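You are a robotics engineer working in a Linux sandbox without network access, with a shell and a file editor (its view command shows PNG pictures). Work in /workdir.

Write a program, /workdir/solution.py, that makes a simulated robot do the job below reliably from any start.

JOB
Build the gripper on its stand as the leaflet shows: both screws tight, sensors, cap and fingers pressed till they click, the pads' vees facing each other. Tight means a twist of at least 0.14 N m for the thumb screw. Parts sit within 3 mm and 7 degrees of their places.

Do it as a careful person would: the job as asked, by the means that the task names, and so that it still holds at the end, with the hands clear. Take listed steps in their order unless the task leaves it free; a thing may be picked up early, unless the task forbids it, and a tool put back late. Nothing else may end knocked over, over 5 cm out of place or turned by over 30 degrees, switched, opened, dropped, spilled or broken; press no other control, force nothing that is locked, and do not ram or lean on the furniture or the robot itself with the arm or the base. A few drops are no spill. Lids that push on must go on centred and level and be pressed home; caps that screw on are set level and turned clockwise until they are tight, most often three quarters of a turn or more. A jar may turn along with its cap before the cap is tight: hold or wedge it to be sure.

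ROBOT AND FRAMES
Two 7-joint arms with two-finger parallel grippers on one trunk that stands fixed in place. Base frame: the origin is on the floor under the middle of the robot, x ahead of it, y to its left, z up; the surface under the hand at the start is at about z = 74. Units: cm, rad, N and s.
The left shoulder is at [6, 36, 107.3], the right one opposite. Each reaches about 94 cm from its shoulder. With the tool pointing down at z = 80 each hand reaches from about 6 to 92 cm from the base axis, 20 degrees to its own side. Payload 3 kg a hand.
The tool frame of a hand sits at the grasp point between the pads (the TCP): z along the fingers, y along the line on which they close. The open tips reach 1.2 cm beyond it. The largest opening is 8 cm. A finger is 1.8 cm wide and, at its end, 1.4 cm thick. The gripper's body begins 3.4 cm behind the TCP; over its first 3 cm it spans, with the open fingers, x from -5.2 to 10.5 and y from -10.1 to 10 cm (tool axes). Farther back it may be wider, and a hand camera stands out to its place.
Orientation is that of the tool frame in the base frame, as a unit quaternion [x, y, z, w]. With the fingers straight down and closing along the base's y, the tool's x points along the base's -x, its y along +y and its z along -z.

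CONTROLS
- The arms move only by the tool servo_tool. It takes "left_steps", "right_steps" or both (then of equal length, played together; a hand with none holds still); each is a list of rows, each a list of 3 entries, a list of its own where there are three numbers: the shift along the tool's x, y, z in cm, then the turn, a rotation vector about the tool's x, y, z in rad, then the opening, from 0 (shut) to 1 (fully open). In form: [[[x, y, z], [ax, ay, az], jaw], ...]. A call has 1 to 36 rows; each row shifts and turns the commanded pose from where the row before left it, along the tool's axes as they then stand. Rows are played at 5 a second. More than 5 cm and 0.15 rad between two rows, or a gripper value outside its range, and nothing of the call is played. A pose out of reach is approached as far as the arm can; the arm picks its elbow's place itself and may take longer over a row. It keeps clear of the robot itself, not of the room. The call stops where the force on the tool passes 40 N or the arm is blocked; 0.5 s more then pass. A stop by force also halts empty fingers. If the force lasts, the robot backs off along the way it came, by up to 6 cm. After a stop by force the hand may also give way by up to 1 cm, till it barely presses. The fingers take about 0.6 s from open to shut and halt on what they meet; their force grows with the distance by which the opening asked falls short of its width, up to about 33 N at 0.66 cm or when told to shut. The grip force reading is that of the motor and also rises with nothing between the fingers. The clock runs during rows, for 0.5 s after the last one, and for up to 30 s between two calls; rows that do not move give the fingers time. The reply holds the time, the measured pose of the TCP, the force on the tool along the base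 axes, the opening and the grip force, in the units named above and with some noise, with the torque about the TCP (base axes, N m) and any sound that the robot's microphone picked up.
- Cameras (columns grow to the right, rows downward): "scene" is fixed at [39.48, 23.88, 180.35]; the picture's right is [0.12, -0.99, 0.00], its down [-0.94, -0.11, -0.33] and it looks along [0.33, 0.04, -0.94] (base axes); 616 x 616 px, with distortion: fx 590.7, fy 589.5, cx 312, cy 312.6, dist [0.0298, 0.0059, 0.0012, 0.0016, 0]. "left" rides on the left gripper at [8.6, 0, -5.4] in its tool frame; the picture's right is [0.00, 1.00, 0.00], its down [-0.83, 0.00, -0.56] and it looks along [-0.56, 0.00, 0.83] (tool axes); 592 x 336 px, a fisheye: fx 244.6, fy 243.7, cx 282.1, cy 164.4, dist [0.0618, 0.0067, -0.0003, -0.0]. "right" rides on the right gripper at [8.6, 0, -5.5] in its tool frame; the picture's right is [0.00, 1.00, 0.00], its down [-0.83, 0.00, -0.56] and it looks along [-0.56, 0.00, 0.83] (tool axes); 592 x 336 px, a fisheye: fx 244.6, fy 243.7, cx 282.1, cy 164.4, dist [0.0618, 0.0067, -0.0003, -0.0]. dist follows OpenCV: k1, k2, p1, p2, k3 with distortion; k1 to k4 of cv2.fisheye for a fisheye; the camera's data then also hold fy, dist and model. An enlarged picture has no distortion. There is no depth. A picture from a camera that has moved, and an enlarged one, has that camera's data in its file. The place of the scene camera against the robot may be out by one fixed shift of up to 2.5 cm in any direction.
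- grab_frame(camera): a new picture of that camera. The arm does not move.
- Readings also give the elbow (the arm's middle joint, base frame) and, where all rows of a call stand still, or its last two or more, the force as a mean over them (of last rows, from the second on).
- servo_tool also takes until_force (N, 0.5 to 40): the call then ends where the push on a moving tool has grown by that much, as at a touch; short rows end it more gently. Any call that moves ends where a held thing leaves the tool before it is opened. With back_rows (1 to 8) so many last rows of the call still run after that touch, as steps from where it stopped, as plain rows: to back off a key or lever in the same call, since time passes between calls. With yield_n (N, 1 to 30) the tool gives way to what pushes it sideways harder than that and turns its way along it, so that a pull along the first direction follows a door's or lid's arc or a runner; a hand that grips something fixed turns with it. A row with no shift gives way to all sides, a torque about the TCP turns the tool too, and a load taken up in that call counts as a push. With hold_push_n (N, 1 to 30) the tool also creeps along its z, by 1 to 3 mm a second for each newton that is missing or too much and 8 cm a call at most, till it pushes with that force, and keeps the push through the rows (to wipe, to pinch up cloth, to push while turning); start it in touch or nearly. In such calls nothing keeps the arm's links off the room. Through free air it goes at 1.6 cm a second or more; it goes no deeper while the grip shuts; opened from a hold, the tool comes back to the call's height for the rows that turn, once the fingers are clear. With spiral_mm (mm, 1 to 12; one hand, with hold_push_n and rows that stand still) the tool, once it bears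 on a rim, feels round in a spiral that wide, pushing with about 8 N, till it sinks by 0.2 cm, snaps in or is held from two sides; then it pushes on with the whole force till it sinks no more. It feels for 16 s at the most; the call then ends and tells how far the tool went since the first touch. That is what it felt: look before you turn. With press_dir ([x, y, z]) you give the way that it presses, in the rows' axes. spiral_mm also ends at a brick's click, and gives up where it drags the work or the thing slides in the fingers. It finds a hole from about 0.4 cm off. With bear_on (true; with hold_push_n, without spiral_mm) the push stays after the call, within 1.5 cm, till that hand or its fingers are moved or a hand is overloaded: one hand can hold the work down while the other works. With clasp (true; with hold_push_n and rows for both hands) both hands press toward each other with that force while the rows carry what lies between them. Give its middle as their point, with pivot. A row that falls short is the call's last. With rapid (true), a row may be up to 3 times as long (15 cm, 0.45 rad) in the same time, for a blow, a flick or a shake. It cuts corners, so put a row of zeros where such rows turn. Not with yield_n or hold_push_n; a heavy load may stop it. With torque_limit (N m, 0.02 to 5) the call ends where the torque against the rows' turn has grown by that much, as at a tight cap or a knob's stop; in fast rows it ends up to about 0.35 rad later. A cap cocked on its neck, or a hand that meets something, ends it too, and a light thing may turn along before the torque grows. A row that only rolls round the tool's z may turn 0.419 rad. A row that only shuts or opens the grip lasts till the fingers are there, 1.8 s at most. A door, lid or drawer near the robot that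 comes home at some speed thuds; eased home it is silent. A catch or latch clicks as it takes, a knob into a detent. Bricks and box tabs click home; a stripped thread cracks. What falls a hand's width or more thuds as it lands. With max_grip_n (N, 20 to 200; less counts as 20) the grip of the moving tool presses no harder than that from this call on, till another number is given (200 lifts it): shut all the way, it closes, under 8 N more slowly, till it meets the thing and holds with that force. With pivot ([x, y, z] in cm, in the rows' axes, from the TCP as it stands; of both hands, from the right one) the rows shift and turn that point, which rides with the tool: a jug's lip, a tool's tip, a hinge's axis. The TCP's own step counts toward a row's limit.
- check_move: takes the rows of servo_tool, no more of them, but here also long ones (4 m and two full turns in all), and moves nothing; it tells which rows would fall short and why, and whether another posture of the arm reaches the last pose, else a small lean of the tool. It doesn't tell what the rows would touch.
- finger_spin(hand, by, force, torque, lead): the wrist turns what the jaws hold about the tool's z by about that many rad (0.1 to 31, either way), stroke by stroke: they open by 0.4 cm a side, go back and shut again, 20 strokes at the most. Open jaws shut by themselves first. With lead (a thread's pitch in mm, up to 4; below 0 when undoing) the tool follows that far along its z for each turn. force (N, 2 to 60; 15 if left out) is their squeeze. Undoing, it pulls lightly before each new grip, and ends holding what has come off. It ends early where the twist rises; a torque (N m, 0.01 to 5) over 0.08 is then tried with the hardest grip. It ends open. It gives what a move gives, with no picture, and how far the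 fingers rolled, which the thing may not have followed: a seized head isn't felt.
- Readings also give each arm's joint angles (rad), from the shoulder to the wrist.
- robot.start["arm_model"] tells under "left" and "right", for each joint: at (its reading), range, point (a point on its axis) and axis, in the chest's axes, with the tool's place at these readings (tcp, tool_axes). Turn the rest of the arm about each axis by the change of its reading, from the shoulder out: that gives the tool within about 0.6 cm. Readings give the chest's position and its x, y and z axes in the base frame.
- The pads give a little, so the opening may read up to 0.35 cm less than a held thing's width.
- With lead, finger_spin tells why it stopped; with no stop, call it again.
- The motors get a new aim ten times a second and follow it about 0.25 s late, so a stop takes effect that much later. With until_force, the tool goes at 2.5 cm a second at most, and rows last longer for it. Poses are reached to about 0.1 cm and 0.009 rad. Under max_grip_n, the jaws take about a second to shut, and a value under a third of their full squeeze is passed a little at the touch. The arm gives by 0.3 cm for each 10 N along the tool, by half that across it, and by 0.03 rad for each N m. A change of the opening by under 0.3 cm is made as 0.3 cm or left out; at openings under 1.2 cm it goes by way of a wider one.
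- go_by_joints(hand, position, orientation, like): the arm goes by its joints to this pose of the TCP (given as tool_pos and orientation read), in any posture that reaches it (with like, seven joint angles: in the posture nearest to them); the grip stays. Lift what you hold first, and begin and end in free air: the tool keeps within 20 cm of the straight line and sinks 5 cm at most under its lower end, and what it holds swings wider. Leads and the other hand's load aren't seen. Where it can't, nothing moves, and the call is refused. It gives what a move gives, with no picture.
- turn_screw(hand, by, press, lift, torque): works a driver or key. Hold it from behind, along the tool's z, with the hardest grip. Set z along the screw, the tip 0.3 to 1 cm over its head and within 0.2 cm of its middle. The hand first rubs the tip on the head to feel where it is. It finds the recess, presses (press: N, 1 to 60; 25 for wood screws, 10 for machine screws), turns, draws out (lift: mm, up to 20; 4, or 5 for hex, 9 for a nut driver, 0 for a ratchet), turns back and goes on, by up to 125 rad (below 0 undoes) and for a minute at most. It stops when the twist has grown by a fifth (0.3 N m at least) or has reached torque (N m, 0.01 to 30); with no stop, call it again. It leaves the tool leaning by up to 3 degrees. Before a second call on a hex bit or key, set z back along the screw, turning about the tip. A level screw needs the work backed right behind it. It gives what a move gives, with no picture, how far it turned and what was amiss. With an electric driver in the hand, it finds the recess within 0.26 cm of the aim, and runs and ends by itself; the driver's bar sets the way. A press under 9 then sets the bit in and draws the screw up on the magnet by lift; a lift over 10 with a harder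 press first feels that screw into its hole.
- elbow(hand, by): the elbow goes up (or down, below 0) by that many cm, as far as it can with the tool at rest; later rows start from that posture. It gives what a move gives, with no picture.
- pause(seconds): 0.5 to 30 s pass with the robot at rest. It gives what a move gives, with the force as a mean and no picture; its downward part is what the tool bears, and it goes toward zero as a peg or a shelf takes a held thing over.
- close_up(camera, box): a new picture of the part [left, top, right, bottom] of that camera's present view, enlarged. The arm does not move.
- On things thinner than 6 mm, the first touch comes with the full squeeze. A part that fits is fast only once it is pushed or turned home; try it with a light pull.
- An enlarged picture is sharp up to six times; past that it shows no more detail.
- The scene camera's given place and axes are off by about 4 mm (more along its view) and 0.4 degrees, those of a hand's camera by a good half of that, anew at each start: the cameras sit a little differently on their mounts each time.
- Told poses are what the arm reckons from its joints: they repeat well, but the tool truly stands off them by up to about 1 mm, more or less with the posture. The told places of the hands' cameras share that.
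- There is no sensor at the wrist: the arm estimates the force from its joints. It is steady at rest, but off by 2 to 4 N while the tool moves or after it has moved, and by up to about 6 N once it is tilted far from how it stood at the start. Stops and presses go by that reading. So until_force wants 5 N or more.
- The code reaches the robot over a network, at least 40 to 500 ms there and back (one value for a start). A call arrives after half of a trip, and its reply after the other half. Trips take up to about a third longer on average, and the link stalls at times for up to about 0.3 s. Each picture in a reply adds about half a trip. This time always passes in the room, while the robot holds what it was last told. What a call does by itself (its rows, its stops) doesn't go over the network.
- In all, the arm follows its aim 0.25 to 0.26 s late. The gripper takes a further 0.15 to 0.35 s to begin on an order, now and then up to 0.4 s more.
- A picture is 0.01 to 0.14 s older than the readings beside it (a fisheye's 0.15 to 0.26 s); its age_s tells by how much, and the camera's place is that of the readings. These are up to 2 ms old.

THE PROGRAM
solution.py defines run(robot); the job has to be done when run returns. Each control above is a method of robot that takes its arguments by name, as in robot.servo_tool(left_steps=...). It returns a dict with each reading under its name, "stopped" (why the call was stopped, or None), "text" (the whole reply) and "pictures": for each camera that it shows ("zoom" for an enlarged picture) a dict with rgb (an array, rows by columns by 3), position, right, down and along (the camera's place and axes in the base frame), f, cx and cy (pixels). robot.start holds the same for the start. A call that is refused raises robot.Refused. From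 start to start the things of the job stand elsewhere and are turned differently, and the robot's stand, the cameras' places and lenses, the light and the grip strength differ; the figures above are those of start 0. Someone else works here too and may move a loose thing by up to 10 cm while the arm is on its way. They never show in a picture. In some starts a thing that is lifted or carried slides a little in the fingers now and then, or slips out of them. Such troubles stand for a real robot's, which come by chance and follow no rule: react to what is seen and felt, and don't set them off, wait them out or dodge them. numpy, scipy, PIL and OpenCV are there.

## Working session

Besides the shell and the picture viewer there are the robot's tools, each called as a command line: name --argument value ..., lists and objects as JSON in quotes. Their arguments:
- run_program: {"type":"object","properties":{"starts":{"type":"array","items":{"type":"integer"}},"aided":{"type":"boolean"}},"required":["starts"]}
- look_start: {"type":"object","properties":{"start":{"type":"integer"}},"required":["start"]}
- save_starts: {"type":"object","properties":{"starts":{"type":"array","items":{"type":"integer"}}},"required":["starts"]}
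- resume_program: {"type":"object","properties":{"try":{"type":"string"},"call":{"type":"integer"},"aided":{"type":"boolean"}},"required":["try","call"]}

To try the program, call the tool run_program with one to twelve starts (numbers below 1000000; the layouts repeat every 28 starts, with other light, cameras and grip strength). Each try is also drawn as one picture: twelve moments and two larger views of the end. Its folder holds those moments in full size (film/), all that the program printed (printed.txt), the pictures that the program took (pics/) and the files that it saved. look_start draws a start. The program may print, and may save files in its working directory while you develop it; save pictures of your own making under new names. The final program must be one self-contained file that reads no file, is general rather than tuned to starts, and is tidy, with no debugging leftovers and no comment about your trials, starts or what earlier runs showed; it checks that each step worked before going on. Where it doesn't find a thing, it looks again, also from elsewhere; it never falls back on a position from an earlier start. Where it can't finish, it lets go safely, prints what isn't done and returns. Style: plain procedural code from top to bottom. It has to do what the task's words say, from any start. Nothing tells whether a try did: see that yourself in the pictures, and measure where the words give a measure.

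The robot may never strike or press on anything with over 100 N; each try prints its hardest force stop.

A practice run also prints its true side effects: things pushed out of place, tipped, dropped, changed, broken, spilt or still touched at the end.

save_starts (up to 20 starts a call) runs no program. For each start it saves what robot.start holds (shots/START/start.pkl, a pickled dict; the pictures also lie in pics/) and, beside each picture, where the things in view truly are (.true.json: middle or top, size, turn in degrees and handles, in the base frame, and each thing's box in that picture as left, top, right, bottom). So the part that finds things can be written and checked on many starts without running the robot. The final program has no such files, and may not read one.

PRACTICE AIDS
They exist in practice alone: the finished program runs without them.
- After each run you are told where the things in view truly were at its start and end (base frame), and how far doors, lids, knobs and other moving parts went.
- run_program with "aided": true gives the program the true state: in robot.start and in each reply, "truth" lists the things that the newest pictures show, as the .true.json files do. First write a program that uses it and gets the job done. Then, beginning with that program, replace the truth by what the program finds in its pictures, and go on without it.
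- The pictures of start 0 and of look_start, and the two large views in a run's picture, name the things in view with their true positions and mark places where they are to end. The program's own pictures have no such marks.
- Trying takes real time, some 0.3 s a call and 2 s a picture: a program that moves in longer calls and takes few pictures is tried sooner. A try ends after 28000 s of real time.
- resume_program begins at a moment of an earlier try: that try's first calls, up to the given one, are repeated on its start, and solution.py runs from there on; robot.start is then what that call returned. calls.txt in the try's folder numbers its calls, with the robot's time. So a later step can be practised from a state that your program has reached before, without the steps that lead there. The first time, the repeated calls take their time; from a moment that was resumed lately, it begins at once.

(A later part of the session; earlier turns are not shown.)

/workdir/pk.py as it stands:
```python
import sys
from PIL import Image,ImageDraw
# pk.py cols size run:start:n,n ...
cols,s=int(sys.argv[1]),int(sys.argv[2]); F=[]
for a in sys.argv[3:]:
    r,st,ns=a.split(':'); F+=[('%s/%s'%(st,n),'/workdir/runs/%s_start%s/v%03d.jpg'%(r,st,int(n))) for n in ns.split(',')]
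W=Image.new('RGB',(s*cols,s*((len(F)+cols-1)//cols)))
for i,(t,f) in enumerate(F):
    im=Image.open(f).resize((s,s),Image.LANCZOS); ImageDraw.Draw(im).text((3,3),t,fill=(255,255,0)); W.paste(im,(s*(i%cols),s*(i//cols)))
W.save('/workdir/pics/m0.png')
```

```bash
cd /workdir && cat src/30_motion.py src/40_camera.py; cat ex_common.py
```

```text
# ------------------------------------------------------------------ the arms

HANDS = ("left", "right")
SIDE = {"left": 1, "right": -1}
DOWN = frame(rot=np.diag([-1.0, 1.0, -1.0]))
UPPER_ARM, FOREARM, WRIST_OFFSET, HAND_LENGTH = 32.66, 39.28, 8.8, 21.04
PLAIN_POSTURE = [-0.2, -0.3, -0.1, 2.6, 0.0, 0.9, -0.3]
TIP = 1.2  # the fingertips lie this far beyond the TCP
TABLE = 74.0
world = {"things": [], "built": {}, "fast": set(), "step": None, "busy": "left", "bad holds": [], "mirages": [],
         "surveys": 0}
arms = {hand: {"held": None, "tangled": False} for hand in HANDS}


class Setback(Exception):
    """A step did not work out."""


def call(name, **arguments):
    """Use a control and keep the readings that it gives. A click tells that the part being mounted is home."""
    try:
        reply = getattr(world["robot"], name)(**arguments)
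    except world["robot"].Refused as refusal:
        raise Setback("%s was refused (%s)" % (name, refusal))
    keep_readings(reply)
    if re.search("^heard.*(snap|click)", reply["text"], re.MULTILINE):
        world["fast"].add(world["step"])
    return reply


def keep_readings(reply):
    for hand, arm in arms.items():
        if hand + "_tool_pos" in reply:
            arm["pose"] = frame(reply[hand + "_tool_pos"], Rotation.from_quat(reply[hand + "_orientation"]).as_matrix())
            arm["force"] = np.array(reply[hand + "_ft_force"])
            arm["width"] = reply[hand + "_gripper_width"]
            arm["joints"] = np.array(reply[hand + "_joint angles"])


def tool_pose(pos, yaw, pitch=0.0):
    """Fingers down; at yaw 0 the camera is on the robot's side, and a positive pitch raises it."""
    return frame(pos) @ turn(Z, yaw) @ DOWN @ turn(Y, pitch)


def posture(hand, pose):
    """Wrist, last joint's angle (degrees) and a measure of ease (below 0: not to be used) with the elbow up."""
    shoulder, axis = arms[hand]["shoulder"], pose[:3, 2]
    flange = pose[:3, 3] - HAND_LENGTH * axis
    outward = forearm = unit((flange - shoulder) * [1, 1, 0])
    for _ in range(3):
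        out = unit(forearm - forearm @ axis * axis)
        wrist = flange - WRIST_OFFSET * out
        span = np.linalg.norm(wrist - shoulder)
        ahead = (wrist - shoulder) / span
        dip = np.arccos(min((FOREARM ** 2 + span ** 2 - UPPER_ARM ** 2) / (2 * FOREARM * span), 1)) + 0.21
        forearm = np.cos(dip) * ahead + np.sin(dip) * unit(ahead * ahead[2] - Z)
    last = wrap(SIDE[hand] * np.degrees(np.arctan2(-out @ pose[:3, 1], -out @ pose[:3, 0])) + 45) - 45
    ease = min((UPPER_ARM + FOREARM - 0.25 - span) / 2, (span - 25) / 5, (last + 200) / 12, (110 - last) / 12,
               (angle_between(forearm, axis) - 16) / 14, (78 - angle_between(out, outward)) / 12)
    return wrist, last, ease


@lru_cache(None)
def hand_shape(width, whole=True):
    """The hand in its tool frame, with room to spare round all but the fingers; or only what its camera sees."""
    lofts = []
    for s in (-1, 1):
        lofts.append(box("black", 1.76, 1.43, -0.55, TIP, y=s * (width / 2 + 0.715)))
        lofts.append(("grey", [rect(2.1, 1.2, -2.1, y=s * (width / 2 + 2.0)),
                               rect(1.8, 0.8, -0.55, y=s * (width / 2 + 1.2))]))
        lofts.append(box("grey", 2.1, 2.3, -3.4, -2.1, y=s * (width / 2 + 1.55)))
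    if whole:
        lofts += [("grey", [rect(5.4, 21.2, -6), rect(4.2, 21.0, -3.1)]), box("grey", 6.4, 21.2, -11, -6),
                  box("black", 3.5, 4.0, -11, -5.1, x=-3.85), box("black", 5.2, 4.2, -9, -3.9, x=9.1),
                  box("black", 8.0, 4.2, -11, -6.5, x=6), box("grey", 11, 11, -27, -10.4)]
    else:
        lofts.append(box("grey", 3.2, 21, -8, -3.4))
    shape = make_shape(lofts, step=5)
    shape["planes"] = np.array([solid["planes"] for solid in shape["solids"]])
    return shape


def obstacles(without=()):
    """Points all over the things on the table."""
    return np.vstack([np.zeros((1, 3))] + [apply(thing["pose"], thing["shape"]["skin"]) for thing in world["things"]
                                           if not any(thing is other for other in without)])


def clearance(hand, pose, width, points, load=None, floor=None):
    """Least gap (up to 3 cm) from the hand, and from a load (shape, pose in the tool frame), to points and table."""
    shape, wrist = hand_shape(round(width, 1)), posture(hand, pose)[0]
    gaps = [3.0, apply(pose, shape["corners"])[:, 2].min() - (floor or TABLE), wrist[2] - 8 - TABLE,
            np.sqrt(((points - wrist) ** 2).sum(1).min()) - 8]
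    local = apply(inv(pose), points)
    local = local[(np.abs(local - shape["middle"]) < shape["size"] / 2 + 3).all(1)]
    if len(local):
        planes = shape["planes"].reshape(-1, 4)
        gaps.append((planes[:, :3] @ local.T - planes[:, 3:]).reshape(-1, 6, len(local)).max(1).min())
    if load:
        part, place = load[0], pose @ load[1]
        gaps.append((np.abs(apply(inv(place), points) - part["middle"]) - part["size"] / 2).max(1).min())
        gaps.append(apply(place, part["corners"])[:, 2].min() - TABLE)
    return min(gaps)


def rows_through(start, poses, opening, step=4.0, swing=0.14):
    rows = []
    for goal in poses:
        change = rotvec(inv(start) @ goal)
        way = goal[:3, 3] - start[:3, 3]
        n = int(max(1, np.ceil(np.linalg.norm(way) / step), np.ceil(np.linalg.norm(change) / swing)))
        for k in range(n):
            axes = start[:3, :3] @ Rotation.from_rotvec(change * k / n).as_matrix()
            rows.append([(axes.T @ way / n).tolist(), (change / n).tolist(), float(np.clip(opening / 8, 0, 1))])
        start = goal
    return rows


def move(hand, poses, opening=None, step=4.0, rest=0, **options):
    """Move through the poses; returns the last reply."""
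    arm = arms[hand]
    if opening is not None:
        arm["opening"] = opening
    rows = rows_through(arm["aim"], poses + poses[-1:] * rest, arm["opening"], step)
    for k in range(0, len(rows), 36):
        reply = call("servo_tool", **{hand + "_steps": rows[k:k + 36]}, **options)
        if reply["stopped"]:
            break
    off = inv(poses[-1]) @ arm["pose"]
    arrived = np.linalg.norm(off[:3, 3]) < 0.6 and np.linalg.norm(rotvec(off)) < 0.05
    arm["aim"] = poses[-1] if arrived and not reply["stopped"] and "hold_push_n" not in options else arm["pose"]
    if arm["held"] and (arm["width"] < arm["held_width"] / 2 or "left the tool" in (reply["stopped"] or "")):
        thing, arm["held"] = arm["held"], None
        forget(thing)
        raise Setback("the %s slipped out of the fingers" % thing["kind"])
    return reply


def grip(hand, opening, rest=0, **options):
    return move(hand, [arms[hand]["aim"]], opening, rest=rest, **options)


def coordinates(hand, pose, last):
    """Position, tilt vector and yaw of a pose, the yaw unwound to suit the last joint's angle."""
    tilt = unit(np.cross(-Z, pose[:3, 2])) * np.radians(lean(pose))
    yaw = heading(-Rotation.from_rotvec(-tilt).apply(pose[:3, 0]))
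    expected = SIDE[hand] * last + heading(pose[:3, 3] - arms[hand]["shoulder"])
    return np.r_[pose[:3, 3], tilt[:2], expected + wrap(yaw - expected)]


def path_through(stations):
    poses = []
    for a, b in zip(stations, stations[1:]):
        swing = np.linalg.norm(b[3:5] - a[3:5]) + np.radians(abs(b[5] - a[5]))
        count = int(np.ceil(max(np.linalg.norm(b[:3] - a[:3]) / 3.5, swing / 0.13) - 1e-3))
        for c in np.linspace(a, b, count + 1)[1:]:
            poses.append(twist(np.r_[c[:5], 0]) @ tool_pose((0, 0, 0), c[5]))
    return poses


def routes(shoulder, start, end, edge):
    """Up, across and down: the lowest ways first, then upright and nearer to the robot, then detours at random.
    The higher they go, the further they keep behind the x of the edge."""
    chance = np.random.default_rng(0)
    for k, (back, height) in enumerate([(0, 0), (0, 8), (0, 12), (0, 16), (8, 12), (8, 20), (0, 22), (18, 20)] * 25):
        tops = [np.r_[c[:2], max(c[2], TABLE + height), c[3:]] for c in (start, end)]
        turns = [np.r_[c[:3] - back * unit((c[:3] - shoulder) * [1, 1, 0]), 0, 0, c[5]] for c in tops] * bool(back)
        if k > 7:
            turns = [c + chance.normal([0, 0, 3, 0, 0, 0], [5, 5, 3, 0.25, 0.25, 20]) for c in turns or tops]
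        between = [np.r_[max(c[0], edge + min(c[2] - TABLE + 4, 15)), c[1:]] for c in [tops[0], *turns, tops[1]]]
        yield [start, *between, end]


def find_path(hand, goal, width):
    """A free way to the goal; it may only be tight near its ends. A part is kept off the table's edge if that can be."""
    arm = arms[hand]
    held = arm["held"]
    points, load = obstacles([held]), held and (held["shape"], arm["in_hand"])
    start = coordinates(hand, arm["aim"], np.degrees(arm["joints"][6]))
    end = coordinates(hand, goal, posture(hand, goal)[1])
    ends = [(pose[:3, 3], clearance(hand, pose, width, points, load) - 0.1) for pose in (arm["aim"], goal)]
    least_ease = min(0, posture(hand, arm["aim"])[2], posture(hand, goal)[2])

    def need(pose):
        return min(1.2, *[gap + 0.5 * max(np.linalg.norm(pose[:3, 3] - place) - 5, 0) for place, gap in ends])

    for slack, edge in ([(0.1, world["front"]), (0.1, world["front"] - 6)] if held else []) + [(0.1, 0), (0.6, 0)]:
        for stations in routes(arm["shoulder"], start, end, edge):
            poses = path_through(stations)
            if all(posture(hand, pose)[2] > least_ease - slack for pose in poses) and all(
                    clearance(hand, pose, width, points, load) > need(pose) for pose in poses):
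                return poses + [goal]
    raise Setback("no free way for the %s hand" % hand)


def travel(hand, goal, opening=None):
    """Go to a pose through free air."""
    arm = arms[hand]
    if np.abs(goal - arm["aim"]).max() < 1e-6 and opening in (None, arm["opening"]):
        return
    width = arm["width"] if opening is None else max(opening, arm["width"])
    reply = move(hand, find_path(hand, goal, width), opening, 2.0 if arm["held"] else 4.0, rest=1)
    if not reply["stopped"] and arm["aim"] is not goal and np.linalg.norm(arm["pose"][:3, 3] - goal[:3, 3]) < 3:
        reply = move(hand, [goal], rest=2)
    if arm["aim"] is not goal:
        arm["tangled"] = not reply["stopped"]
        raise Setback("the %s hand %s" % (hand, "met something" if reply["stopped"] else "fell short"))


def tangled(hand):
    return arms[hand]["tangled"] or np.abs(arms[hand]["joints"][[0, 2]]).max() > 1.6


def park(hand):
    """Bring the hand to its side, and a tangled arm into a plain posture by its joints."""
    arm = arms[hand]
    place = tool_pose(arm["shoulder"] * [1, 1, 0] + [38, SIDE[hand] * 14, TABLE + 28], 0)
    if np.linalg.norm(arm["pose"][:3, 3] - place[:3, 3]) > 2:
        try:
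            travel(hand, place)
        except Setback:
            move(hand, [raised(arm["aim"], max(TABLE + 26 - arm["aim"][2, 3], 1))], step=1, until_force=10)
            if arm["pose"][2, 3] < TABLE + 20:
                raise
            arm["tangled"] = True
    if tangled(hand):
        dbg("untangle", hand, np.degrees(arm["joints"]).round())  #dbg
        call("go_by_joints", hand=hand, position=place[:3, 3].tolist(), like=PLAIN_POSTURE,
             orientation=Rotation.from_matrix(place[:3, :3]).as_quat().tolist())
        arm.update(aim=arm["pose"], tangled=False)


def take_turn(hand):
    """Get the other hand out of the way."""
    park(HANDS[1 - HANDS.index(hand)])
    if tangled(hand):
        park(hand)
    world["busy"] = hand


# ------------------------------------------------------------------ the hand cameras

CAMERA = frame((8.6, 0, -5.45), np.array([[0, -0.829, -0.559], [1, 0, 0], [0, -0.559, 0.829]]))
FINGER_LINES = np.array([
    [[0.88, 0.94, -0.42], [0.88, 0.93, 0.73]], [[0.88, 1.42, -0.42], [0.88, 1.42, 0.73]],
    [[0.7, 0.25, 1.14], [0.7, 1.3, 1.14]], [[-0.88, 0.15, -0.52], [-0.88, 0.75, -0.52]],
    [[0.91, 1.57, -0.62], [0.98, 2.4, -1.97]], [[-0.88, 0.81, -0.62], [-1.04, 1.52, -1.77]],
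    [[-0.7, 0.84, -0.52], [0.6, 0.84, -0.52]], [[0.88, 1.0, -0.52], [0.88, 1.35, -0.52]],
    [[0.88, 0.15, -0.52], [0.88, 0.8, -0.52]]])
BODY_LINE = np.array([[1.42, -3.0, -3.4], [1.42, 3.0, -3.4]])


def picture(hand, box):
    """An enlarged view, with the camera's place corrected."""
    arm = arms[hand]
    view = make_view(call("close_up", camera=hand, box=[int(v) for v in box])["pictures"]["zoom"])
    view["pose"] = view["pose"] @ arm["mount"]
    view["hand"] = [(hand_shape(round(arm["width"], 1), False), arm["pose"])]
    view["camera"], view["table"] = hand, arm.get("table")
    return view


def picture_of(hand, point, radius):
    """An enlarged view of a ball round a point."""
    lens = arms[hand]["lens"]
    ray = apply(inv(arms[hand]["pose"] @ CAMERA), point)
    off = np.arctan2(np.hypot(ray[0], ray[1]), ray[2])
    middle = np.array([lens["cx"], lens["cy"]]) + lens["f"] * off * (1 + 0.06 * off ** 2) * unit(ray[:2])
    limits = np.array(lens["rgb"].shape[1::-1])
    half = np.clip(lens["f"] * np.arctan(radius / np.linalg.norm(ray)), 50, limits[1] / 2)
    middle = np.clip(middle, half, limits - half)
    return picture(hand, np.r_[middle - half, middle + half])


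def finger_marks(width):
    lines = [line * [1, s, 1] + [0, s * width / 2, 0] for line in FINGER_LINES for s in (-1, 1)]
    return line_shape(lines + [BODY_LINE], X, 12)


def calibrate(hand):
    """Find how the camera really sits on its mount from where it sees the fingers."""
    arm = arms[hand]
    arm["mount"], shots = np.eye(4), []
    for width, boxes in ((2, [(205, 185, 355, 335)]), (8, [(105, 205, 235, 335), (335, 205, 465, 335)])):
        grip(hand, width, rest=3)
        for box in boxes:
            view = picture(hand, box)
            shots.append((dict(view, pose=inv(arm["pose"]) @ view["pose"]), finger_marks(width)))
    told, still = shots[0][0]["pose"], np.eye(4)
    offsets = grid(np.arange(-0.7, 0.71, 0.05), np.arange(-0.7, 0.71, 0.05), np.arange(-1.4, 1.41, 0.1))
    scores = sum(slide_search(view, edge_flow(view, 3), marks, still, -offsets @ told[:3, :3].T)
                 for view, marks in shots)
    values = np.r_[offsets[np.argmax(scores)], 0, 0, 0]

    def seen(v):
        return [(dict(view, pose=told @ twist(v)), marks, still) for view, marks in shots]

    for reach in (8, 6, 4, 3, 3):
        matches = [match_edges(*shot, reach) for shot in seen(values)]
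        values = robust_solve(lambda v: np.concatenate([edge_errors(*s, m) for s, m in zip(seen(v), matches)]),
                              np.concatenate([m["weights"] for m in matches]), values,
                              np.array([0.2, 0.2, 0.4, 0.003, 0.003, 0.003]), reach / 3)
    arm["mount"] = twist(values)
    return np.mean([edge_support(*shot)[0] for shot in seen(values)])


def viewpoint(hand, point, distance, yaw, pitch):
    """Pose from which the point lies in the middle of the picture's part that the fingers leave free."""
    pose = tool_pose((0, 0, 0), yaw, pitch)
    return frame(point - apply(pose @ CAMERA, distance * np.array([0, -0.2, 0.98]))) @ pose


import pickle,time,os,re
np.set_printoptions(precision=2,suppress=True,linewidth=200)
STD=('t:','left_tool','left_ori','left_ft','left_wr','left_gr','left_joint ','left_elb','right_tool','right_ori','right_ft','right_wr','right_gr','right_joint ','right_elb','chest','left joints','right joints','stops so far','truth')
def extra(r): return [l.replace('the force on the tool changed by as much as was asked','FORCE').split('; the commanded')[0] for l in r['text'].split('\n') if not l.startswith(STD) and 'mean force' not in l]
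def fmt(a):
    if isinstance(a,(float,np.floating)): return '%.2f'%a
    if isinstance(a,tuple): return '('+' '.join(map(fmt,a))+')'
    return str(a)
def dbg(*a): open('log.txt','a').write('%d:%d '%(NCALL[0],NSHOW[0]+1)+re.sub(r' +',' ',re.sub(r'(?<!\d)0\.(?=\d)','.',' '.join(map(fmt,a)))).replace('stopped in row','row').replace('it sank and bears again, or is held from two sides','SANK').replace('tool went since the first touch','went').replace('the twist at the wrist rose to the torque asked for','TIGHT')+'\n')
TRUTH={'now':[]}
def err(thing,pose=None,tool=None):
    """true middle minus assumed (in tool axes if given), and true tilt"""
    pose=thing['pose'] if pose is None else pose; m=apply(pose,thing['shape']['middle'])
    C=[t for t in TRUTH['now'] if t['name'].split()[-1].replace('plate','cover')==thing['kind']]
    if not C: return None
    t=min(C,key=lambda t:np.linalg.norm(t['centre']-m)); d=t['centre']-m
    return (d if tool is None else d@tool[:3,:3]),t.get('tilt')
def keep(tag,view,thing,pose,**more):
    v={k:view[k] for k in('pose','f','centre','camera','table')}; v['jpg']=cv2.imencode('.jpg',view['rgb'].astype(np.uint8),[1,95])[1]
    a=arms[view['camera']]
    pickle.dump(dict(more,view=v,tool_pose=view['hand'][0][1],width=a['width'],kind=thing and thing['kind'],pose=pose,truth=TRUTH['now'],step=world['step'],things=[(t['kind'],t['pose'],t['loose']) for t in world['things'] if t is not thing]),open('k_%s_%03d_%d.pkl'%(tag,NCALL[0],NSHOW[0]),'wb'))
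NSHOW=[0]
def show(view,items,others=()):
    im=np.ascontiguousarray(view['rgb'].clip(0,255).astype(np.uint8))
    for shape,pose in items:
        idx,o=visible_edges(shape,pose,view['pose'][:3,3],[i for i in items if i[1] is not pose]+list(others)+view['hand'])
        for p,oo in zip(project(view,apply(pose,shape['edges'][idx,:3])),o):
            if abs(p).max()<5000: cv2.circle(im,(int(p[0]*16),int(p[1]*16)),14,(0,255,255) if oo else (255,0,255),-1,cv2.LINE_AA,4)
    NSHOW[0]+=1; cv2.imwrite('v%03d.jpg'%NSHOW[0],im[...,::-1])
def dump(tag):
    T=world['things']; B={id(t):s for s,t in world['built'].items()}
    pickle.dump({'things':[(t['kind'],t['pose'],t['loose'],B.get(id(t))) for t in T],'area':world.get('area'),'fast':world['fast'],'busy':world['busy'],'arms':{h:{k:a[k] for k in('aim','opening','mount','table','lens') if k in a} for h,a in arms.items()}},open('state_%03d_%s.pkl'%(NCALL[0],tag),'wb'))
def load(path):
    S=pickle.load(open(path,'rb'))
    for k,p,l,b in S['things']:
        t=add_thing(k,p,l)
        if b: world['built'][b]=t
    for k in('area','fast','busy'): world[k]=S[k]
    world['front']=S['area'][0][0]-.5
    for h in arms: arms[h].update(S['arms'][h])
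NCALL=[0]; _call=call
def call(name,**a):
    NCALL[0]+=1
    r=_call(name,**a)
    if name=='close_up': TRUTH['now']=r.get('truth') or []
    odd=[l for l in r['text'].split('\n') if l.startswith('heard')]
    if odd or (r['stopped'] and 'until_force' not in a and 'hold_push_n' not in a and name=='servo_tool'): dbg('**',name,odd,(r['stopped'] or '')[:150])
    return r
def resume(robot,path):
    world['robot']=robot; keep_readings(robot.start)
    for h,a in arms.items(): a['shoulder']=np.array([6,36*SIDE[h],107.3])
    load(path); NCALL[0]=int(os.path.basename(path)[6:9])
```

```bash
cd /workdir && cat src/50_find.py; cat off.py
```

```text
# ------------------------------------------------------------------ finding things

HUES = {"orange": (-55, 14), "coral": (-29, 14), "red": (-5, 12), "brass": (-76, 16), "yellow": (-80, 16),
        "green": (-143, 30), "blue": (123, 30)}
MAIN_COLOUR = {"stand": "orange", "rack": "black", "rest": "black", "bush": "brass", "wedge": "red", "jaw": "black",
               "cap": "green", "sensor": "yellow", "finger": "blue", "pad": "coral"}


def table_colour(view):
    """The commonest colour of the view, which is the table's in a view from high above."""
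    return np.median(view["rgb"][100:-100:4, 100:-100:4].reshape(-1, 3), 0)


def colour_map(view, colour):
    """How well each pixel suits the colour, from 0 to 1."""
    if colour not in view:
        log = np.log((cv2.GaussianBlur(view["rgb"], (0, 0), 1.0) + 8) / (view["table"] + 8)).astype(np.float32)
        red, blue, light = log[..., 0] - log[..., 1] + 0.04, log[..., 2] - log[..., 1] - 0.11, log.mean(2)
        strength = np.hypot(red, blue)
        if colour in HUES:
            hue, room = HUES[colour]
            off = np.abs(wrap(np.degrees(np.arctan2(blue, red)) - hue))
            view[colour] = ramp(strength, 0.25, 0.45) * ramp(off, 1.5 * room, 0.75 * room)
        elif colour == "black":
            view[colour] = ramp(strength, 0.5, 0.3) * ramp(light, -0.3, -0.8)
        else:
            view[colour] = ramp(strength, 0.45, 0.25) * ramp(light, -1.7, -1.2)
    return view[colour]


def placed(things):
    return [(thing["shape"], thing["pose"]) for thing in things]


def uncovered(view, others, border=3):
    """1 where neither the hand nor a known thing is in the picture."""
    mask = np.ones(view["rgb"].shape[:2], np.float32)
    for shape, pose in view["hand"] + others:
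        for solid in shape["solids"]:
            corners = apply(pose, solid["corners"])
            if apply(inv(view["pose"]), corners)[:, 2].min() > 1:
                cv2.fillConvexPoly(mask, cv2.convexHull(np.round(project(view, corners)).astype(np.int32)), 0)
    return cv2.erode(mask, np.ones((2 * border + 1,) * 2))


def colour_support(view, shape, pose, others):
    """Share of the shape's visible bulk that has the right colour."""
    suits, counts = [], []
    for solid in shape["solids"]:
        stride = len(solid["skin"]) // 60 + 1
        points = apply(pose, solid["skin"][::stride])
        pixels = project(view, points + 0.15 * (points.mean(0) - points))
        seen = in_picture(view, pixels)
        for other in others + [(dict(shape, solids=[s for s in shape["solids"] if s is not solid]), pose)]:
            seen &= ~hidden(*other, view["pose"][:3, 3], points)
        if seen.any():
            suits.append(sample(colour_map(view, solid["colour"]), pixels[None, seen]).mean())
            counts.append(seen.sum() * stride)
    return np.average(suits, weights=counts) if suits else 0.0


def likeness(views, shape, pose, others):
    """How well the pictures bear out a shape at a pose, by its edges and its colours (0 to 1)."""
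    total = weight = 0
    for view in views:
        hiding = view["hand"] + others
        own = fit_pose([view], shape, pose, (0.1, 0.1, 0.01, 0.001, 0.001, 0.003), (4, 3), others)
        support, length = edge_support(view, shape, own, hiding)
        total += length * support * np.sqrt(colour_support(view, shape, own, hiding))
        weight += length
    whole = shape["edges"][visible_edges(shape, pose, views[0]["pose"][:3, 3])[0], 12].sum()
    return total / max(weight, 0.3 * whole)


def scale_at(view, point):
    """Pixels per cm."""
    return view["f"] / max(apply(inv(view["pose"]), point)[2], 1)


def views_of(views, point, border=10):
    """The views that show the point, the one that has it nearest to its middle first."""
    showing = [view for view in views if in_picture(view, project(view, point), border)]
    return sorted(showing, key=lambda view: np.linalg.norm(project(view, point) - len(view["rgb"]) / 2))


def likely_spots(kind, views, area, count):
    """Places within the area (low corner, high corner) where the pictures hint at a thing of this kind."""
    shape, colour = SHAPES[kind], MAIN_COLOUR.get(kind)
    xs, ys = (np.arange(low, high, 0.4) for low, high in zip(*area))
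    points = np.c_[grid(xs, ys), np.full(len(xs) * len(ys), TABLE + min(shape["size"]) * 0.7)]
    hints, seen = np.zeros((2, len(xs), len(ys)))
    for view in views:
        hint = colour_map(view, colour or "metal") * view["open"]
        if not colour:
            hint = hint * np.linalg.norm(edge_flow(view, 1.0), axis=2)
        pixels = project(view, points).reshape(len(xs), len(ys), 2)
        hints += sample(cv2.blur(hint.astype(np.float32), (5, 5)), pixels) * in_picture(view, pixels)
        seen += in_picture(view, pixels)
    spread = min(shape["radius"], 4) / 0.4
    hints = ndimage.gaussian_filter(hints / np.maximum(seen, 1), 0.5 * spread)
    spots = []
    floor = 0.15 * hints.max() + 1e-3
    while len(spots) < count and hints.max() > floor:
        i, j = np.unravel_index(np.argmax(hints), hints.shape)
        spots.append(np.array([xs[i], ys[j], TABLE]))
        hints[np.hypot(xs[:, None] - xs[i], ys - ys[j]) < max(shape["radius"] * 0.8, 2.2)] = 0
    return spots


def pose_guesses(kind, views, spot, ways):
    """Poses round a spot, for each way of lying and each turn the best one, with their scores."""
    shape, guesses = SHAPES[kind], []
    step = 0.12 + 0.025 * shape["radius"]
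    reach = np.arange(-9, 10) * step if shape["radius"] < 3 else np.arange(-15, 16) * step
    offsets = grid(reach, reach, [0])
    views = views_of(views, spot)[:2]
    flows = [edge_flow(view, min(round(0.6 * step * scale_at(view, spot) + 0.5), 6)) * view["open"][..., None]
             for view in views]
    for way in ways if views else []:
        span = 360 / REPEATS[kind] if way[1] % 180 == 0 else 360
        for yaw in np.arange(0, span, np.degrees(2.2 * step / shape["radius"])):
            pose = frame(spot) @ turn(Z, yaw) @ lying(kind, way)
            scores = np.mean([slide_search(view, flow, shape, pose, offsets) for view, flow in zip(views, flows)], 0)
            guesses.append((scores.max(), frame(offsets[np.argmax(scores)]) @ pose))
    return sorted(guesses, key=lambda guess: -guess[0])


ON_TABLE = (0.5, 0.5, 0.05, 0.01, 0.01, 0.2)
PROPPED = (0.5, 0.5, 0.5, 0.15, 0.15, 0.2)


def overlap(shape, pose, others, margin):
    """Share of a shape's skin that lies within the margin of the other things."""
    points = apply(pose, shape["skin"][::3])
    return np.any([np.zeros(len(points), bool)] + [inside(solid["planes"], apply(inv(place), points), margin)
                                                   for other, place in others for solid in other["solids"]], 0).mean()


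def settle(kind, views, pose, others):
    """Fit a guess to the pictures: flat on the table, or else propped up on something. Gives likeness and pose."""
    shape = SHAPES[kind]
    middle = apply(pose, shape["middle"])
    views = views_of(views, middle, -5 * shape["radius"])[:3]
    if not views:
        return 0, pose
    others = [(s, p) for s, p in others if np.linalg.norm(apply(p, s["middle"]) - middle) < s["radius"] + 14]
    first = max((0.25 + 0.04 * shape["radius"]) * scale_at(views[0], middle), 4)
    reaches = (first, 0.6 * first + 1, 0.3 * first + 2, 3)
    fits = [fit_pose(views, shape, pose, ON_TABLE, reaches, others)]
    if kind in TWINS:
        twin = fits[0] @ about(shape["middle"], turn(TWINS[kind], 180))
        fits = sorted(fits + [fit_pose(views, shape, twin, ON_TABLE, reaches, others)], key=lambda fit: -fit[2, 2])
    if kind == "cover":
        fits += [fit_pose(views, shape, raised(pose, 1) @ turn(Y, tilt), PROPPED, reaches[:1] + reaches, others)
                 for tilt in (-10, 0, 10)]
    elif kind in LIES and overlap(shape, fits[0], others, 0.2):
        fits.append(fit_pose(views, shape, fits[0], PROPPED, reaches[:1] + reaches, others))
    finds = [(likeness(views, shape, fit, others) - 0.03 * (abs(fit[2, 2] - fits[0][2, 2]) > 1e-3), fit) for fit in fits
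             if apply(fit, shape["corners"])[:, 2].min() > TABLE - 0.3 and overlap(shape, fit, others, -0.2) < 0.25]
    return max(finds, key=lambda find: find[0], default=(0, pose))


def search(kind, views, others, area, ways, spots=8):
    """Likenesses and poses of what could be a thing of this kind, the best first."""
    shape = SHAPES[kind]
    for view in views:
        view["open"] = uncovered(view, others)
    guesses = [pose_guesses(kind, views, spot, ways) for spot in likely_spots(kind, views, area, spots)]
    guesses = sorted([group for group in guesses if group], key=lambda group: -group[0][0])
    finds = []
    for group in guesses:
        known = any(score > 0.5 and np.linalg.norm(apply(pose - group[0][1], shape["middle"])) < 1 for score, pose in finds)
        if group[0][0] > 0.55 * guesses[0][0][0] and not known:
            finds.append(max((settle(kind, views, pose, others) for _, pose in group[:2 + len(ways)]),
                             key=lambda find: find[0]))
    mirages = [place for other, place in world["mirages"] if other == kind]
    finds = [(score - 0.1 * sum(np.linalg.norm(apply(pose, shape["middle"]) - place) < 1.5 for place in mirages), pose)
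             for score, pose in finds]
    return sorted(finds, key=lambda find: -find[0])


def find_leaflet(views, stand):
    """The leaflet stands somewhere behind the stand and faces the robot."""
    face = SHAPES["leaflet"]["corners"][[0, 1, 5, 4]]
    shape, guesses = line_shape(zip(face, np.roll(face, -1, 0)), Z - Y, 40), []
    flows = [edge_flow(view, 2) * uncovered(view, [])[..., None] for view in views]
    offsets = grid(np.arange(-12, 12, 0.5), np.arange(-30, 30, 0.7), [0])
    for yaw in np.arange(-126, -54, 1.5):
        pose = frame(stand[:3, 3] + 18 * X) @ turn(Z, yaw)
        scores = sum(slide_search(view, flow, shape, pose, offsets) for view, flow in zip(views, flows))
        guesses.append((scores.max(), frame(offsets[np.argmax(scores)]) @ pose))
    return fit_pose(views, shape, max(guesses, key=lambda guess: guess[0])[1], (2, 2, 0.05, 0.01, 0.01, 0.1), (8, 5, 3))


def find_front_edge(views):
    """The x of the table's near edge."""
    line, xs = line_shape([np.array([[0, -25, 0], [0, 35, 0]])], Z, 120), np.arange(40, 62, 0.1)
    scores = sum(slide_search(view, edge_flow(view, 1.5), line, shift(50, 0, TABLE), grid(xs - 50, [0], [0]))
                 for view in views)
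    return xs[np.argmax(scores)]


COUNTS = {"finger": 2, "wedge": 1, "pad": 2, "sensor": 2, "bush": 1, "housing": 1, "cover": 1, "rest": 1, "jaw": 2,
          "screw": 2, "piston": 1, "cap": 1}


def sure(kind):
    """The likeness above which a find is believed."""
    return {"stand": 0.5, "rack": 0.35, "housing": 0.55, "cover": 0.55, "screw": 0.36, "piston": 0.5}.get(kind, 0.45)


def add_thing(kind, pose, loose=True):
    thing = {"kind": kind, "shape": SHAPES[kind], "pose": pose, "loose": loose, "moved": False}
    world["things"].append(thing)
    return thing


def forget(thing):
    world["things"] = [other for other in world["things"] if other is not thing]
    world["built"] = {step: other for step, other in world["built"].items() if other is not thing}


def things_of(kind):
    return [thing for thing in world["things"] if thing["kind"] == kind]


def discover(kind, views, area, count, ways=1):
    """Add up to count things of a kind that are not known yet; gives those that it found."""
    found, shape = [], SHAPES[kind]
    for score, pose in search(kind, views, placed(world["things"]), area, LIES.get(kind, [(X, 0)])[:ways]):
        if len(found) < count and score > sure(kind) and overlap(shape, pose, placed(found), 0) < 0.1:
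            found.append(add_thing(kind, pose, kind in HOLDS))
    return found


def find_cap(views, rack):
    """The cap stands in one of the rack's holes."""
    shape, others = SHAPES["cap"], placed([rack])
    poses = [rack["pose"] @ shift(x, 0, 2.2) for x in (-10, -5, 0, 5, 10)]
    finds = [(likeness(views_of(views, pose[:3, 3])[:2], shape, pose, others), pose)
             for pose in poses if views_of(views, pose[:3, 3])]
    score, pose = max(finds, key=lambda find: find[0], default=(0, None))
    if score > 0.3:
        add_thing("cap", pose)


def find_missing(views, area, ways=1):
    """Look in the pictures for the things not known yet, lying in one of their first so many ways."""
    area = np.maximum(area[0], world["area"][0]), np.minimum(area[1], world["area"][1])
    if not things_of("rack"):
        discover("rack", views, area, 1)
    if things_of("rack") and not things_of("cap"):
        find_cap(views, things_of("rack")[0])
    for kind, count in COUNTS.items():
        if len(things_of(kind)) < count:
            discover(kind, views, area, count - len(things_of(kind)), ways)
import glob,pickle,json,sys,time
dbg=show=err=keep=dump=lambda *a,**k:None
exec(''.join(open(f).read() for f in sorted(glob.glob('src/[1-8]*.py'))))
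from PIL import Image

for h,a in arms.items(): a['shoulder']=np.array([6,36*SIDE[h],107.3])
np.set_printoptions(precision=2,suppress=True,linewidth=170)
def draw(view,items,scale=1,others=()):
    im=np.ascontiguousarray(view['rgb'].clip(0,255).astype(np.uint8))
    if scale!=1: im=cv2.resize(im,None,fx=scale,fy=scale,interpolation=cv2.INTER_CUBIC)
    for shape,pose in items:
        idx,o=visible_edges(shape,pose,view['pose'][:3,3],[i for i in items if i[1] is not pose]+list(others))
        for p,oo in zip(project(view,apply(pose,shape['edges'][idx,:3])),o):
            p=(p+.5)*scale-.5
            if abs(p).max()<5000: cv2.circle(im,(int(p[0]*16),int(p[1]*16)),12,(0,255,255) if oo else (255,0,255),-1,cv2.LINE_AA,4)
    return im
def tile(ims,cols,s,out='pics/m0.png'):
    W=Image.new('RGB',(s*cols,s*((len(ims)+cols-1)//cols)))
    for i,im in enumerate(ims):
        W.paste(Image.fromarray(im.clip(0,255).astype(np.uint8)).resize((s,s),Image.LANCZOS),(s*(i%cols),s*(i//cols)))
    W.save(out)
def revive(v):
    v=dict(v); v['rgb']=v['rgb'].astype(np.float32); v['tone']=cv2.GaussianBlur(np.sqrt(v['rgb']+4)*16,(0,0),0.9); v.setdefault('hand',[]); return v
def truth(n): return json.load(open('shots/%d/pics/000_scene.true.json'%n))['things']
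def load(path):
    S=pickle.load(open(path,'rb')); world['things']=[]
    world['built']={}
    for k,p,l,b in S['things']:
        t=add_thing(k,p,l)
        if b or k=='stand': world['built'][b or k]=t
    world['area']=S['area']; world['front']=S['area'][0][0]-.5
    for h in arms: arms[h].update(S['arms'][h])
def kload(path):
    K=pickle.load(open(path,'rb')); v=dict(K['view']); v['rgb']=cv2.imdecode(v.pop('jpg'),1); v=revive(v)
    v['hand']=[(hand_shape(round(K['width'],1),False),K['tool_pose'])]
    world['things']=[]; world['built']={}; world['step']=K['step']
    for k,p,l in K['things']: add_thing(k,p,l)
    return K,v
def true_of(K,kind,m):
    C=[t for t in K['truth'] if t['name'].split()[-1].replace('plate','cover')==kind]
    return min(C,key=lambda t:np.linalg.norm(t['centre']-m)) if C else None
```

```bash
cd /workdir && tail -32 runs/028_start19/log.txt | cut -c1-200; echo; tail -32 runs/028_start26/log.txt | cut -c1-200; ls runs/028_start19/*.pkl runs/028_start26/*.pkl | grep -v k_
```

```text
109:18 at part [ .03 .03 -.05] False
110:18 width .95 1.00
112:18 ** servo_tool [] row 5 (left hand): the held thing left the tool; the commanded pose is now the measured one
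112:18 !! SETBACK the jaw slipped out of the fingers [80.75 22.04 85.22]
118:20 missing []
118:20 >> jaw left (jaw 0 2.80 x 0 0)
120:20 look jaw (.82) [-.02 .08 -.09] TRUE ([ .15 -.07 -.01] 0)
122:21 at part [ .14 .03 -.07] False
123:21 width .95 1.00
127:21 in hand [ 0. -.03 .4 ] ray 0 .59 (-.14 .68) TRUE ([.07 .03 .37] 0)
127:21 refit housing [ .16 -.02 .01] .03 .89 209
128:22 entry [.05 .01 1.75]
129:22 down [ .03 0. -.06] [ .6 -1.5 .6] []
132:22 refit housing [-0. -0. -0.] .15 .94 282
132:22 refit jaw [-.03 .01 -.01] .03 .76 163
132:22 confirm jaw .76 0 [-.04 .01 -0. ] TRUE ([-.11 .08 -.04] 0)
132:23 >> cover left (cover 0 .30 y 0 0)
134:23 look cover (.90) [ .16 .08 -.04] TRUE ([-.1 -.09 .01] 0)
136:24 at part [ .03 -.01 -.04] False
137:24 width 5.58 5.60
139:24 ** servo_tool [] row 34 (left hand): the held thing left the tool; the commanded pose is now the measured one
139:24 !! SETBACK the cover slipped out of the fingers [72.04 19.9 89.88]
145:26 missing []
145:26 !! SETBACK the cover cannot be taken [71.84 20.18 94.5 ]
151:28 missing []
151:28 !! SETBACK the cover cannot be taken [71.68 20.34 94.51]
157:30 missing []
157:30 !! SETBACK the cover cannot be taken [71.57 20.47 94.53]
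163:32 missing []
163:32 !! SETBACK the cover cannot be taken [71.47 20.59 94.51]
169:34 missing []
169:34 !! SETBACK the cover cannot be taken [71.39 20.66 94.52]

149:19 entry [.07 .09 1.71]
150:19 down [ .02 -.1 -.02] [-.2 .9 2.4] ['row 6 (left hand): FORCE']
153:19 refit housing [-0. -.03 0. ] -.08 .82 162
153:19 refit jaw [-.01 -.09 -0. ] -.18 .71 211
153:19 confirm jaw .58 0 [ 0. -.09 -0. ] TRUE ([-.04 .01 -.01] 0)
153:20 >> jaw left (jaw 0 2.80 y 0 21)
155:20 look jaw (.79) [-.13 .03 -.04] TRUE ([-.07 -.03 -.01] 0)
157:21 at part [ .05 -.11 -.02] False
158:21 width .96 1.41
161:21 in hand [-.03 -.06 -.05] ray 0 -.89 (.39 .39) TRUE ([ .03 .01 -.08] 0)
161:21 refit housing [-.01 .03 0. ] .04 .87 185
162:22 entry [-.01 -.01 1.8 ]
163:22 down [ .06 -0. .07] [-1.2 .8 .8] ['row 7 (left hand): FORCE']
166:22 refit housing [ .01 .01 -0. ] -.13 .90 247
166:22 refit jaw [.05 0. 0. ] -.07 .75 193
166:22 confirm jaw .72 0 [.05 0. 0. ] TRUE ([ .11 .03 -0. ] 0)
166:23 >> moving the cover left (cover 0 .30 y 0 0) [79.6 35. ]
168:23 look cover (.83) [.08 .22 .04] TRUE ([-.09 -.12 .05] 0)
170:24 at part [-.06 -.05 -.23] False
171:24 width .00 5.60
171:24 !! SETBACK the fingers did not get hold of the cover [85.78 45.66 75.74]
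175:24 gone cover .28
175:25 missing []
175:25 !! SETBACK the cover cannot be taken [81.78 41.62 97.7 ]
181:27 missing []
181:27 !! SETBACK the cover cannot be taken [81.56 41.82 94.53]
187:29 missing []
187:29 !! SETBACK the cover cannot be taken [81.34 42.01 94.5 ]
193:31 missing []
193:31 !! SETBACK the cover cannot be taken [81.16 42.2 94.45]
199:33 missing []
199:33 !! SETBACK the cover cannot be taken [81.01 42.33 94.47]
runs/028_start19/state_029_survey.pkl
runs/028_start19/state_052_housing.pkl
runs/028_start19/state_065_piston.pkl
runs/028_start19/state_078_bush.pkl
runs/028_start19/state_091_wedge.pkl
runs/028_start19/state_105_first_jaw.pkl
runs/028_start19/state_132_second_jaw.pkl
runs/028_start26/state_042_survey.pkl
runs/028_start26/state_079_housing.pkl
runs/028_start26/state_093_piston.pkl
runs/028_start26/state_116_bush.pkl
runs/028_start26/state_140_wedge.pkl
runs/028_start26/state_153_first_jaw.pkl
runs/028_start26/state_166_second_jaw.pkl
```

```bash
cd /workdir && python3 pk.py 4 450 028:19:22,23,24,25 028:26:22,23,24,25
```

```text
(no output)
```

View /workdir/pics/m0.png

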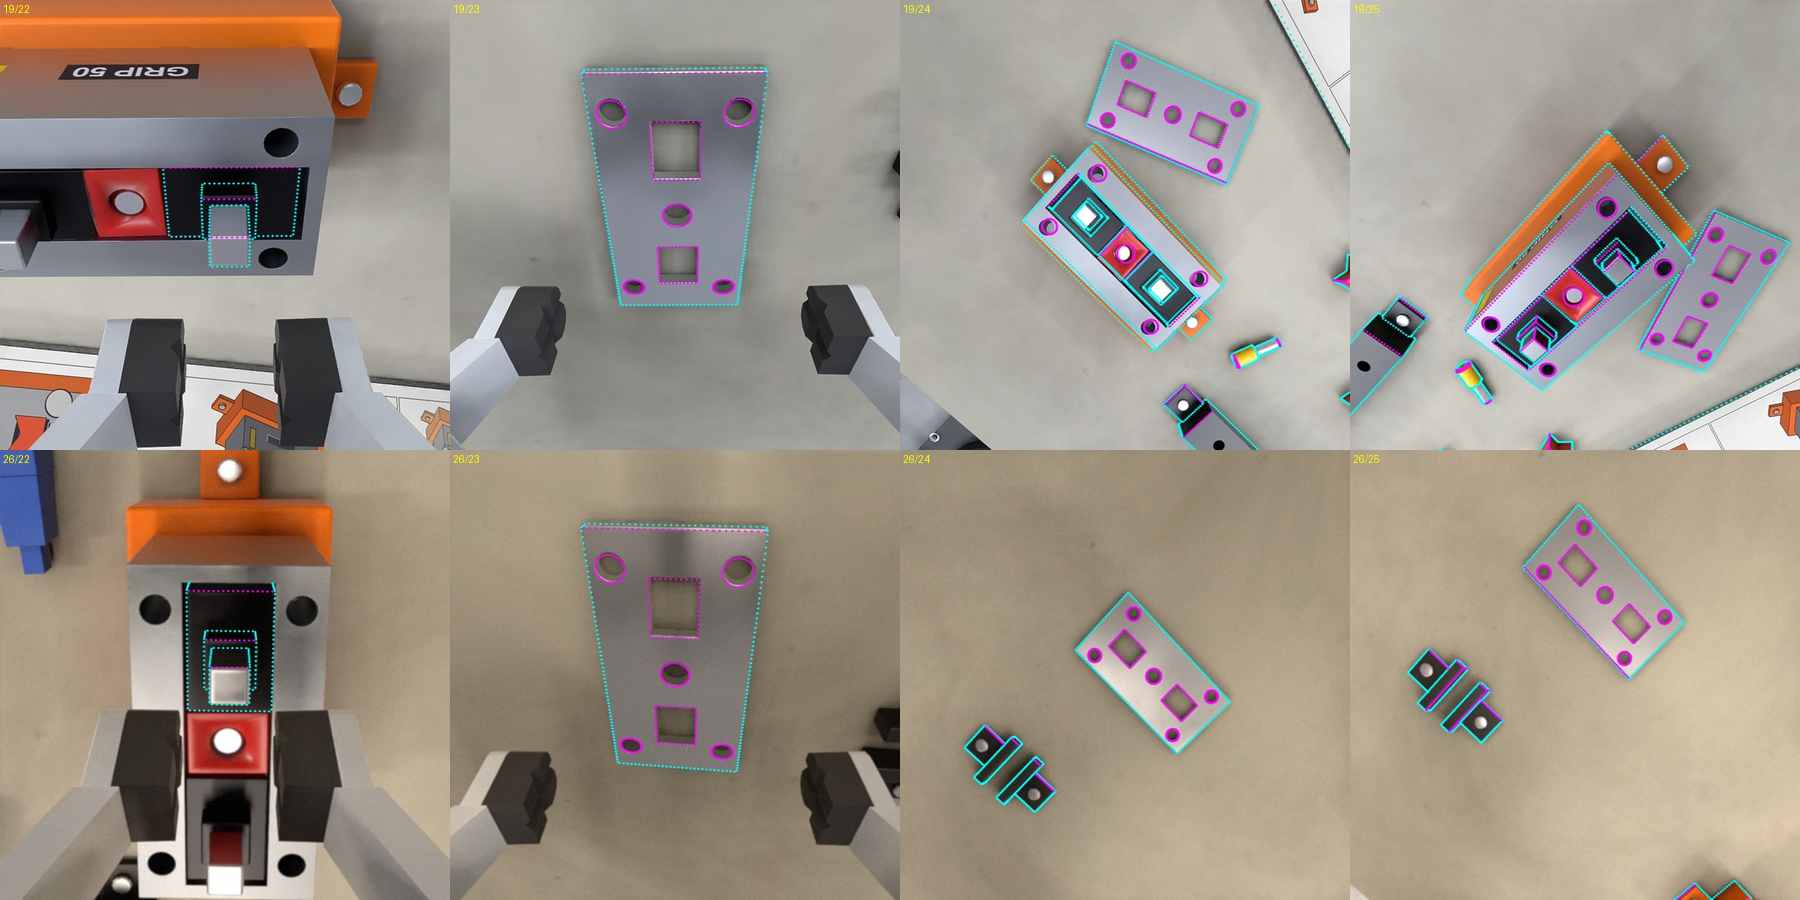

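```bash
cd /workdir && grep -n "" runs/028_start22/log.txt | sed -n '/jaw slipped/,$p' | cut -d: -f2- | cut -c1-200 | head -40; python3 pk.py 4 450 028:22:15,16,17,18,19,20,21,22,23,24,25,26
```

```text
102:15 !! SETBACK the jaw slipped out of the fingers [ 78.82 -24.37 90.23]
108:17 missing []
108:17 >> jaw right (jaw 0 2.80 x 180 0)
110:17 look jaw (.82) [ .09 .21 -.11] TRUE ([-.04 -.17 .01] 0)
112:18 at part [-.01 -.04 -.06] False
113:18 width .96 1.00
116:18 in hand [-.02 -.01 0. ] ray 0 -.05 (.46 .46) TRUE ([ .19 -.02 -.04] 1)
116:18 refit housing [.02 .12 0. ] .19 .86 213
117:19 entry [-.1 -.01 1.86]
118:19 down [.03 .01 1.29] [-.9 -.1 .1] ['row 4 (right hand): FORCE']
119:19 spiral [ .25 .09 -.05] [-.8 .1 .8] ['the right went: [.15, .07, -1.35]', 'row 4 (right hand): SANK']
122:19 refit housing [ .03 -.02 -.01] -.15 .93 312
122:19 refit jaw [ .1 .08 -0. ] -.64 .69 162
122:19 confirm jaw .69 0 [ .07 .1 -0. ] TRUE ([-.07 .1 -.04] 0)
122:20 >> moving the jaw right (jaw 0 2.80 y 0 -108) [68.52 15. ]
124:20 look jaw (.51 .47 .28) [-.04 .22 -.02] TRUE ([-1.4 .31 .31] 65)
126:21 at part [-.14 .04 -1.97] True
126:21 width 2.44 1.76
126:21 !! SETBACK the fingers did not get hold of the jaw [ 82.94 -26.32 77.68]
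132:23 missing []
132:23 >> moving the jaw right (jaw rough .00 2) [67.07 16.65]
134:23 look jaw (.35 .24 .07) [ .16 .3 -.01] TRUE ([-1.73 .29 .32] 65)
134:24 !! SETBACK the jaw is not where it was [ 81.17 -26.02 80.54]
141:26 missing []
141:26 >> moving the jaw right (jaw rough .00 2) [67.07 16.65]
143:26 look jaw (.31 .28 .08) [ .2 .27 -.01] TRUE ([-1.73 .31 .3 ] 65)
143:27 !! SETBACK the jaw is not where it was [ 81.17 -26.05 80.55]
150:29 in seat? () TRUE ([-.06 -5.74 -.05] 0)
163:29 missing ['jaw']
163:29 !! SETBACK no jaw is to be seen [ 73.81 48.68 100.4 ]
169:31 in seat? () TRUE ([-.06 -5.74 -.05] 0)
182:31 missing []
182:31 >> moving the jaw right (jaw rough .50 2) [66.11 13.61]
184:31 look jaw (.18 .07 .13) [-.06 -.42 -.02] TRUE ([-1.3 .97 .3 ] 65)
184:32 !! SETBACK the jaw is not where it was [ 80.41 -27.4 80.11]
190:34 in seat? () TRUE ([-.06 -5.74 -.05] 0)
203:34 missing ['jaw']
203:34 !! SETBACK no jaw is to be seen [ 77.38 47.83 100.29]
209:36 in seat? () TRUE ([-.06 -5.74 -.05] 0)
222:36 missing ['jaw']
```

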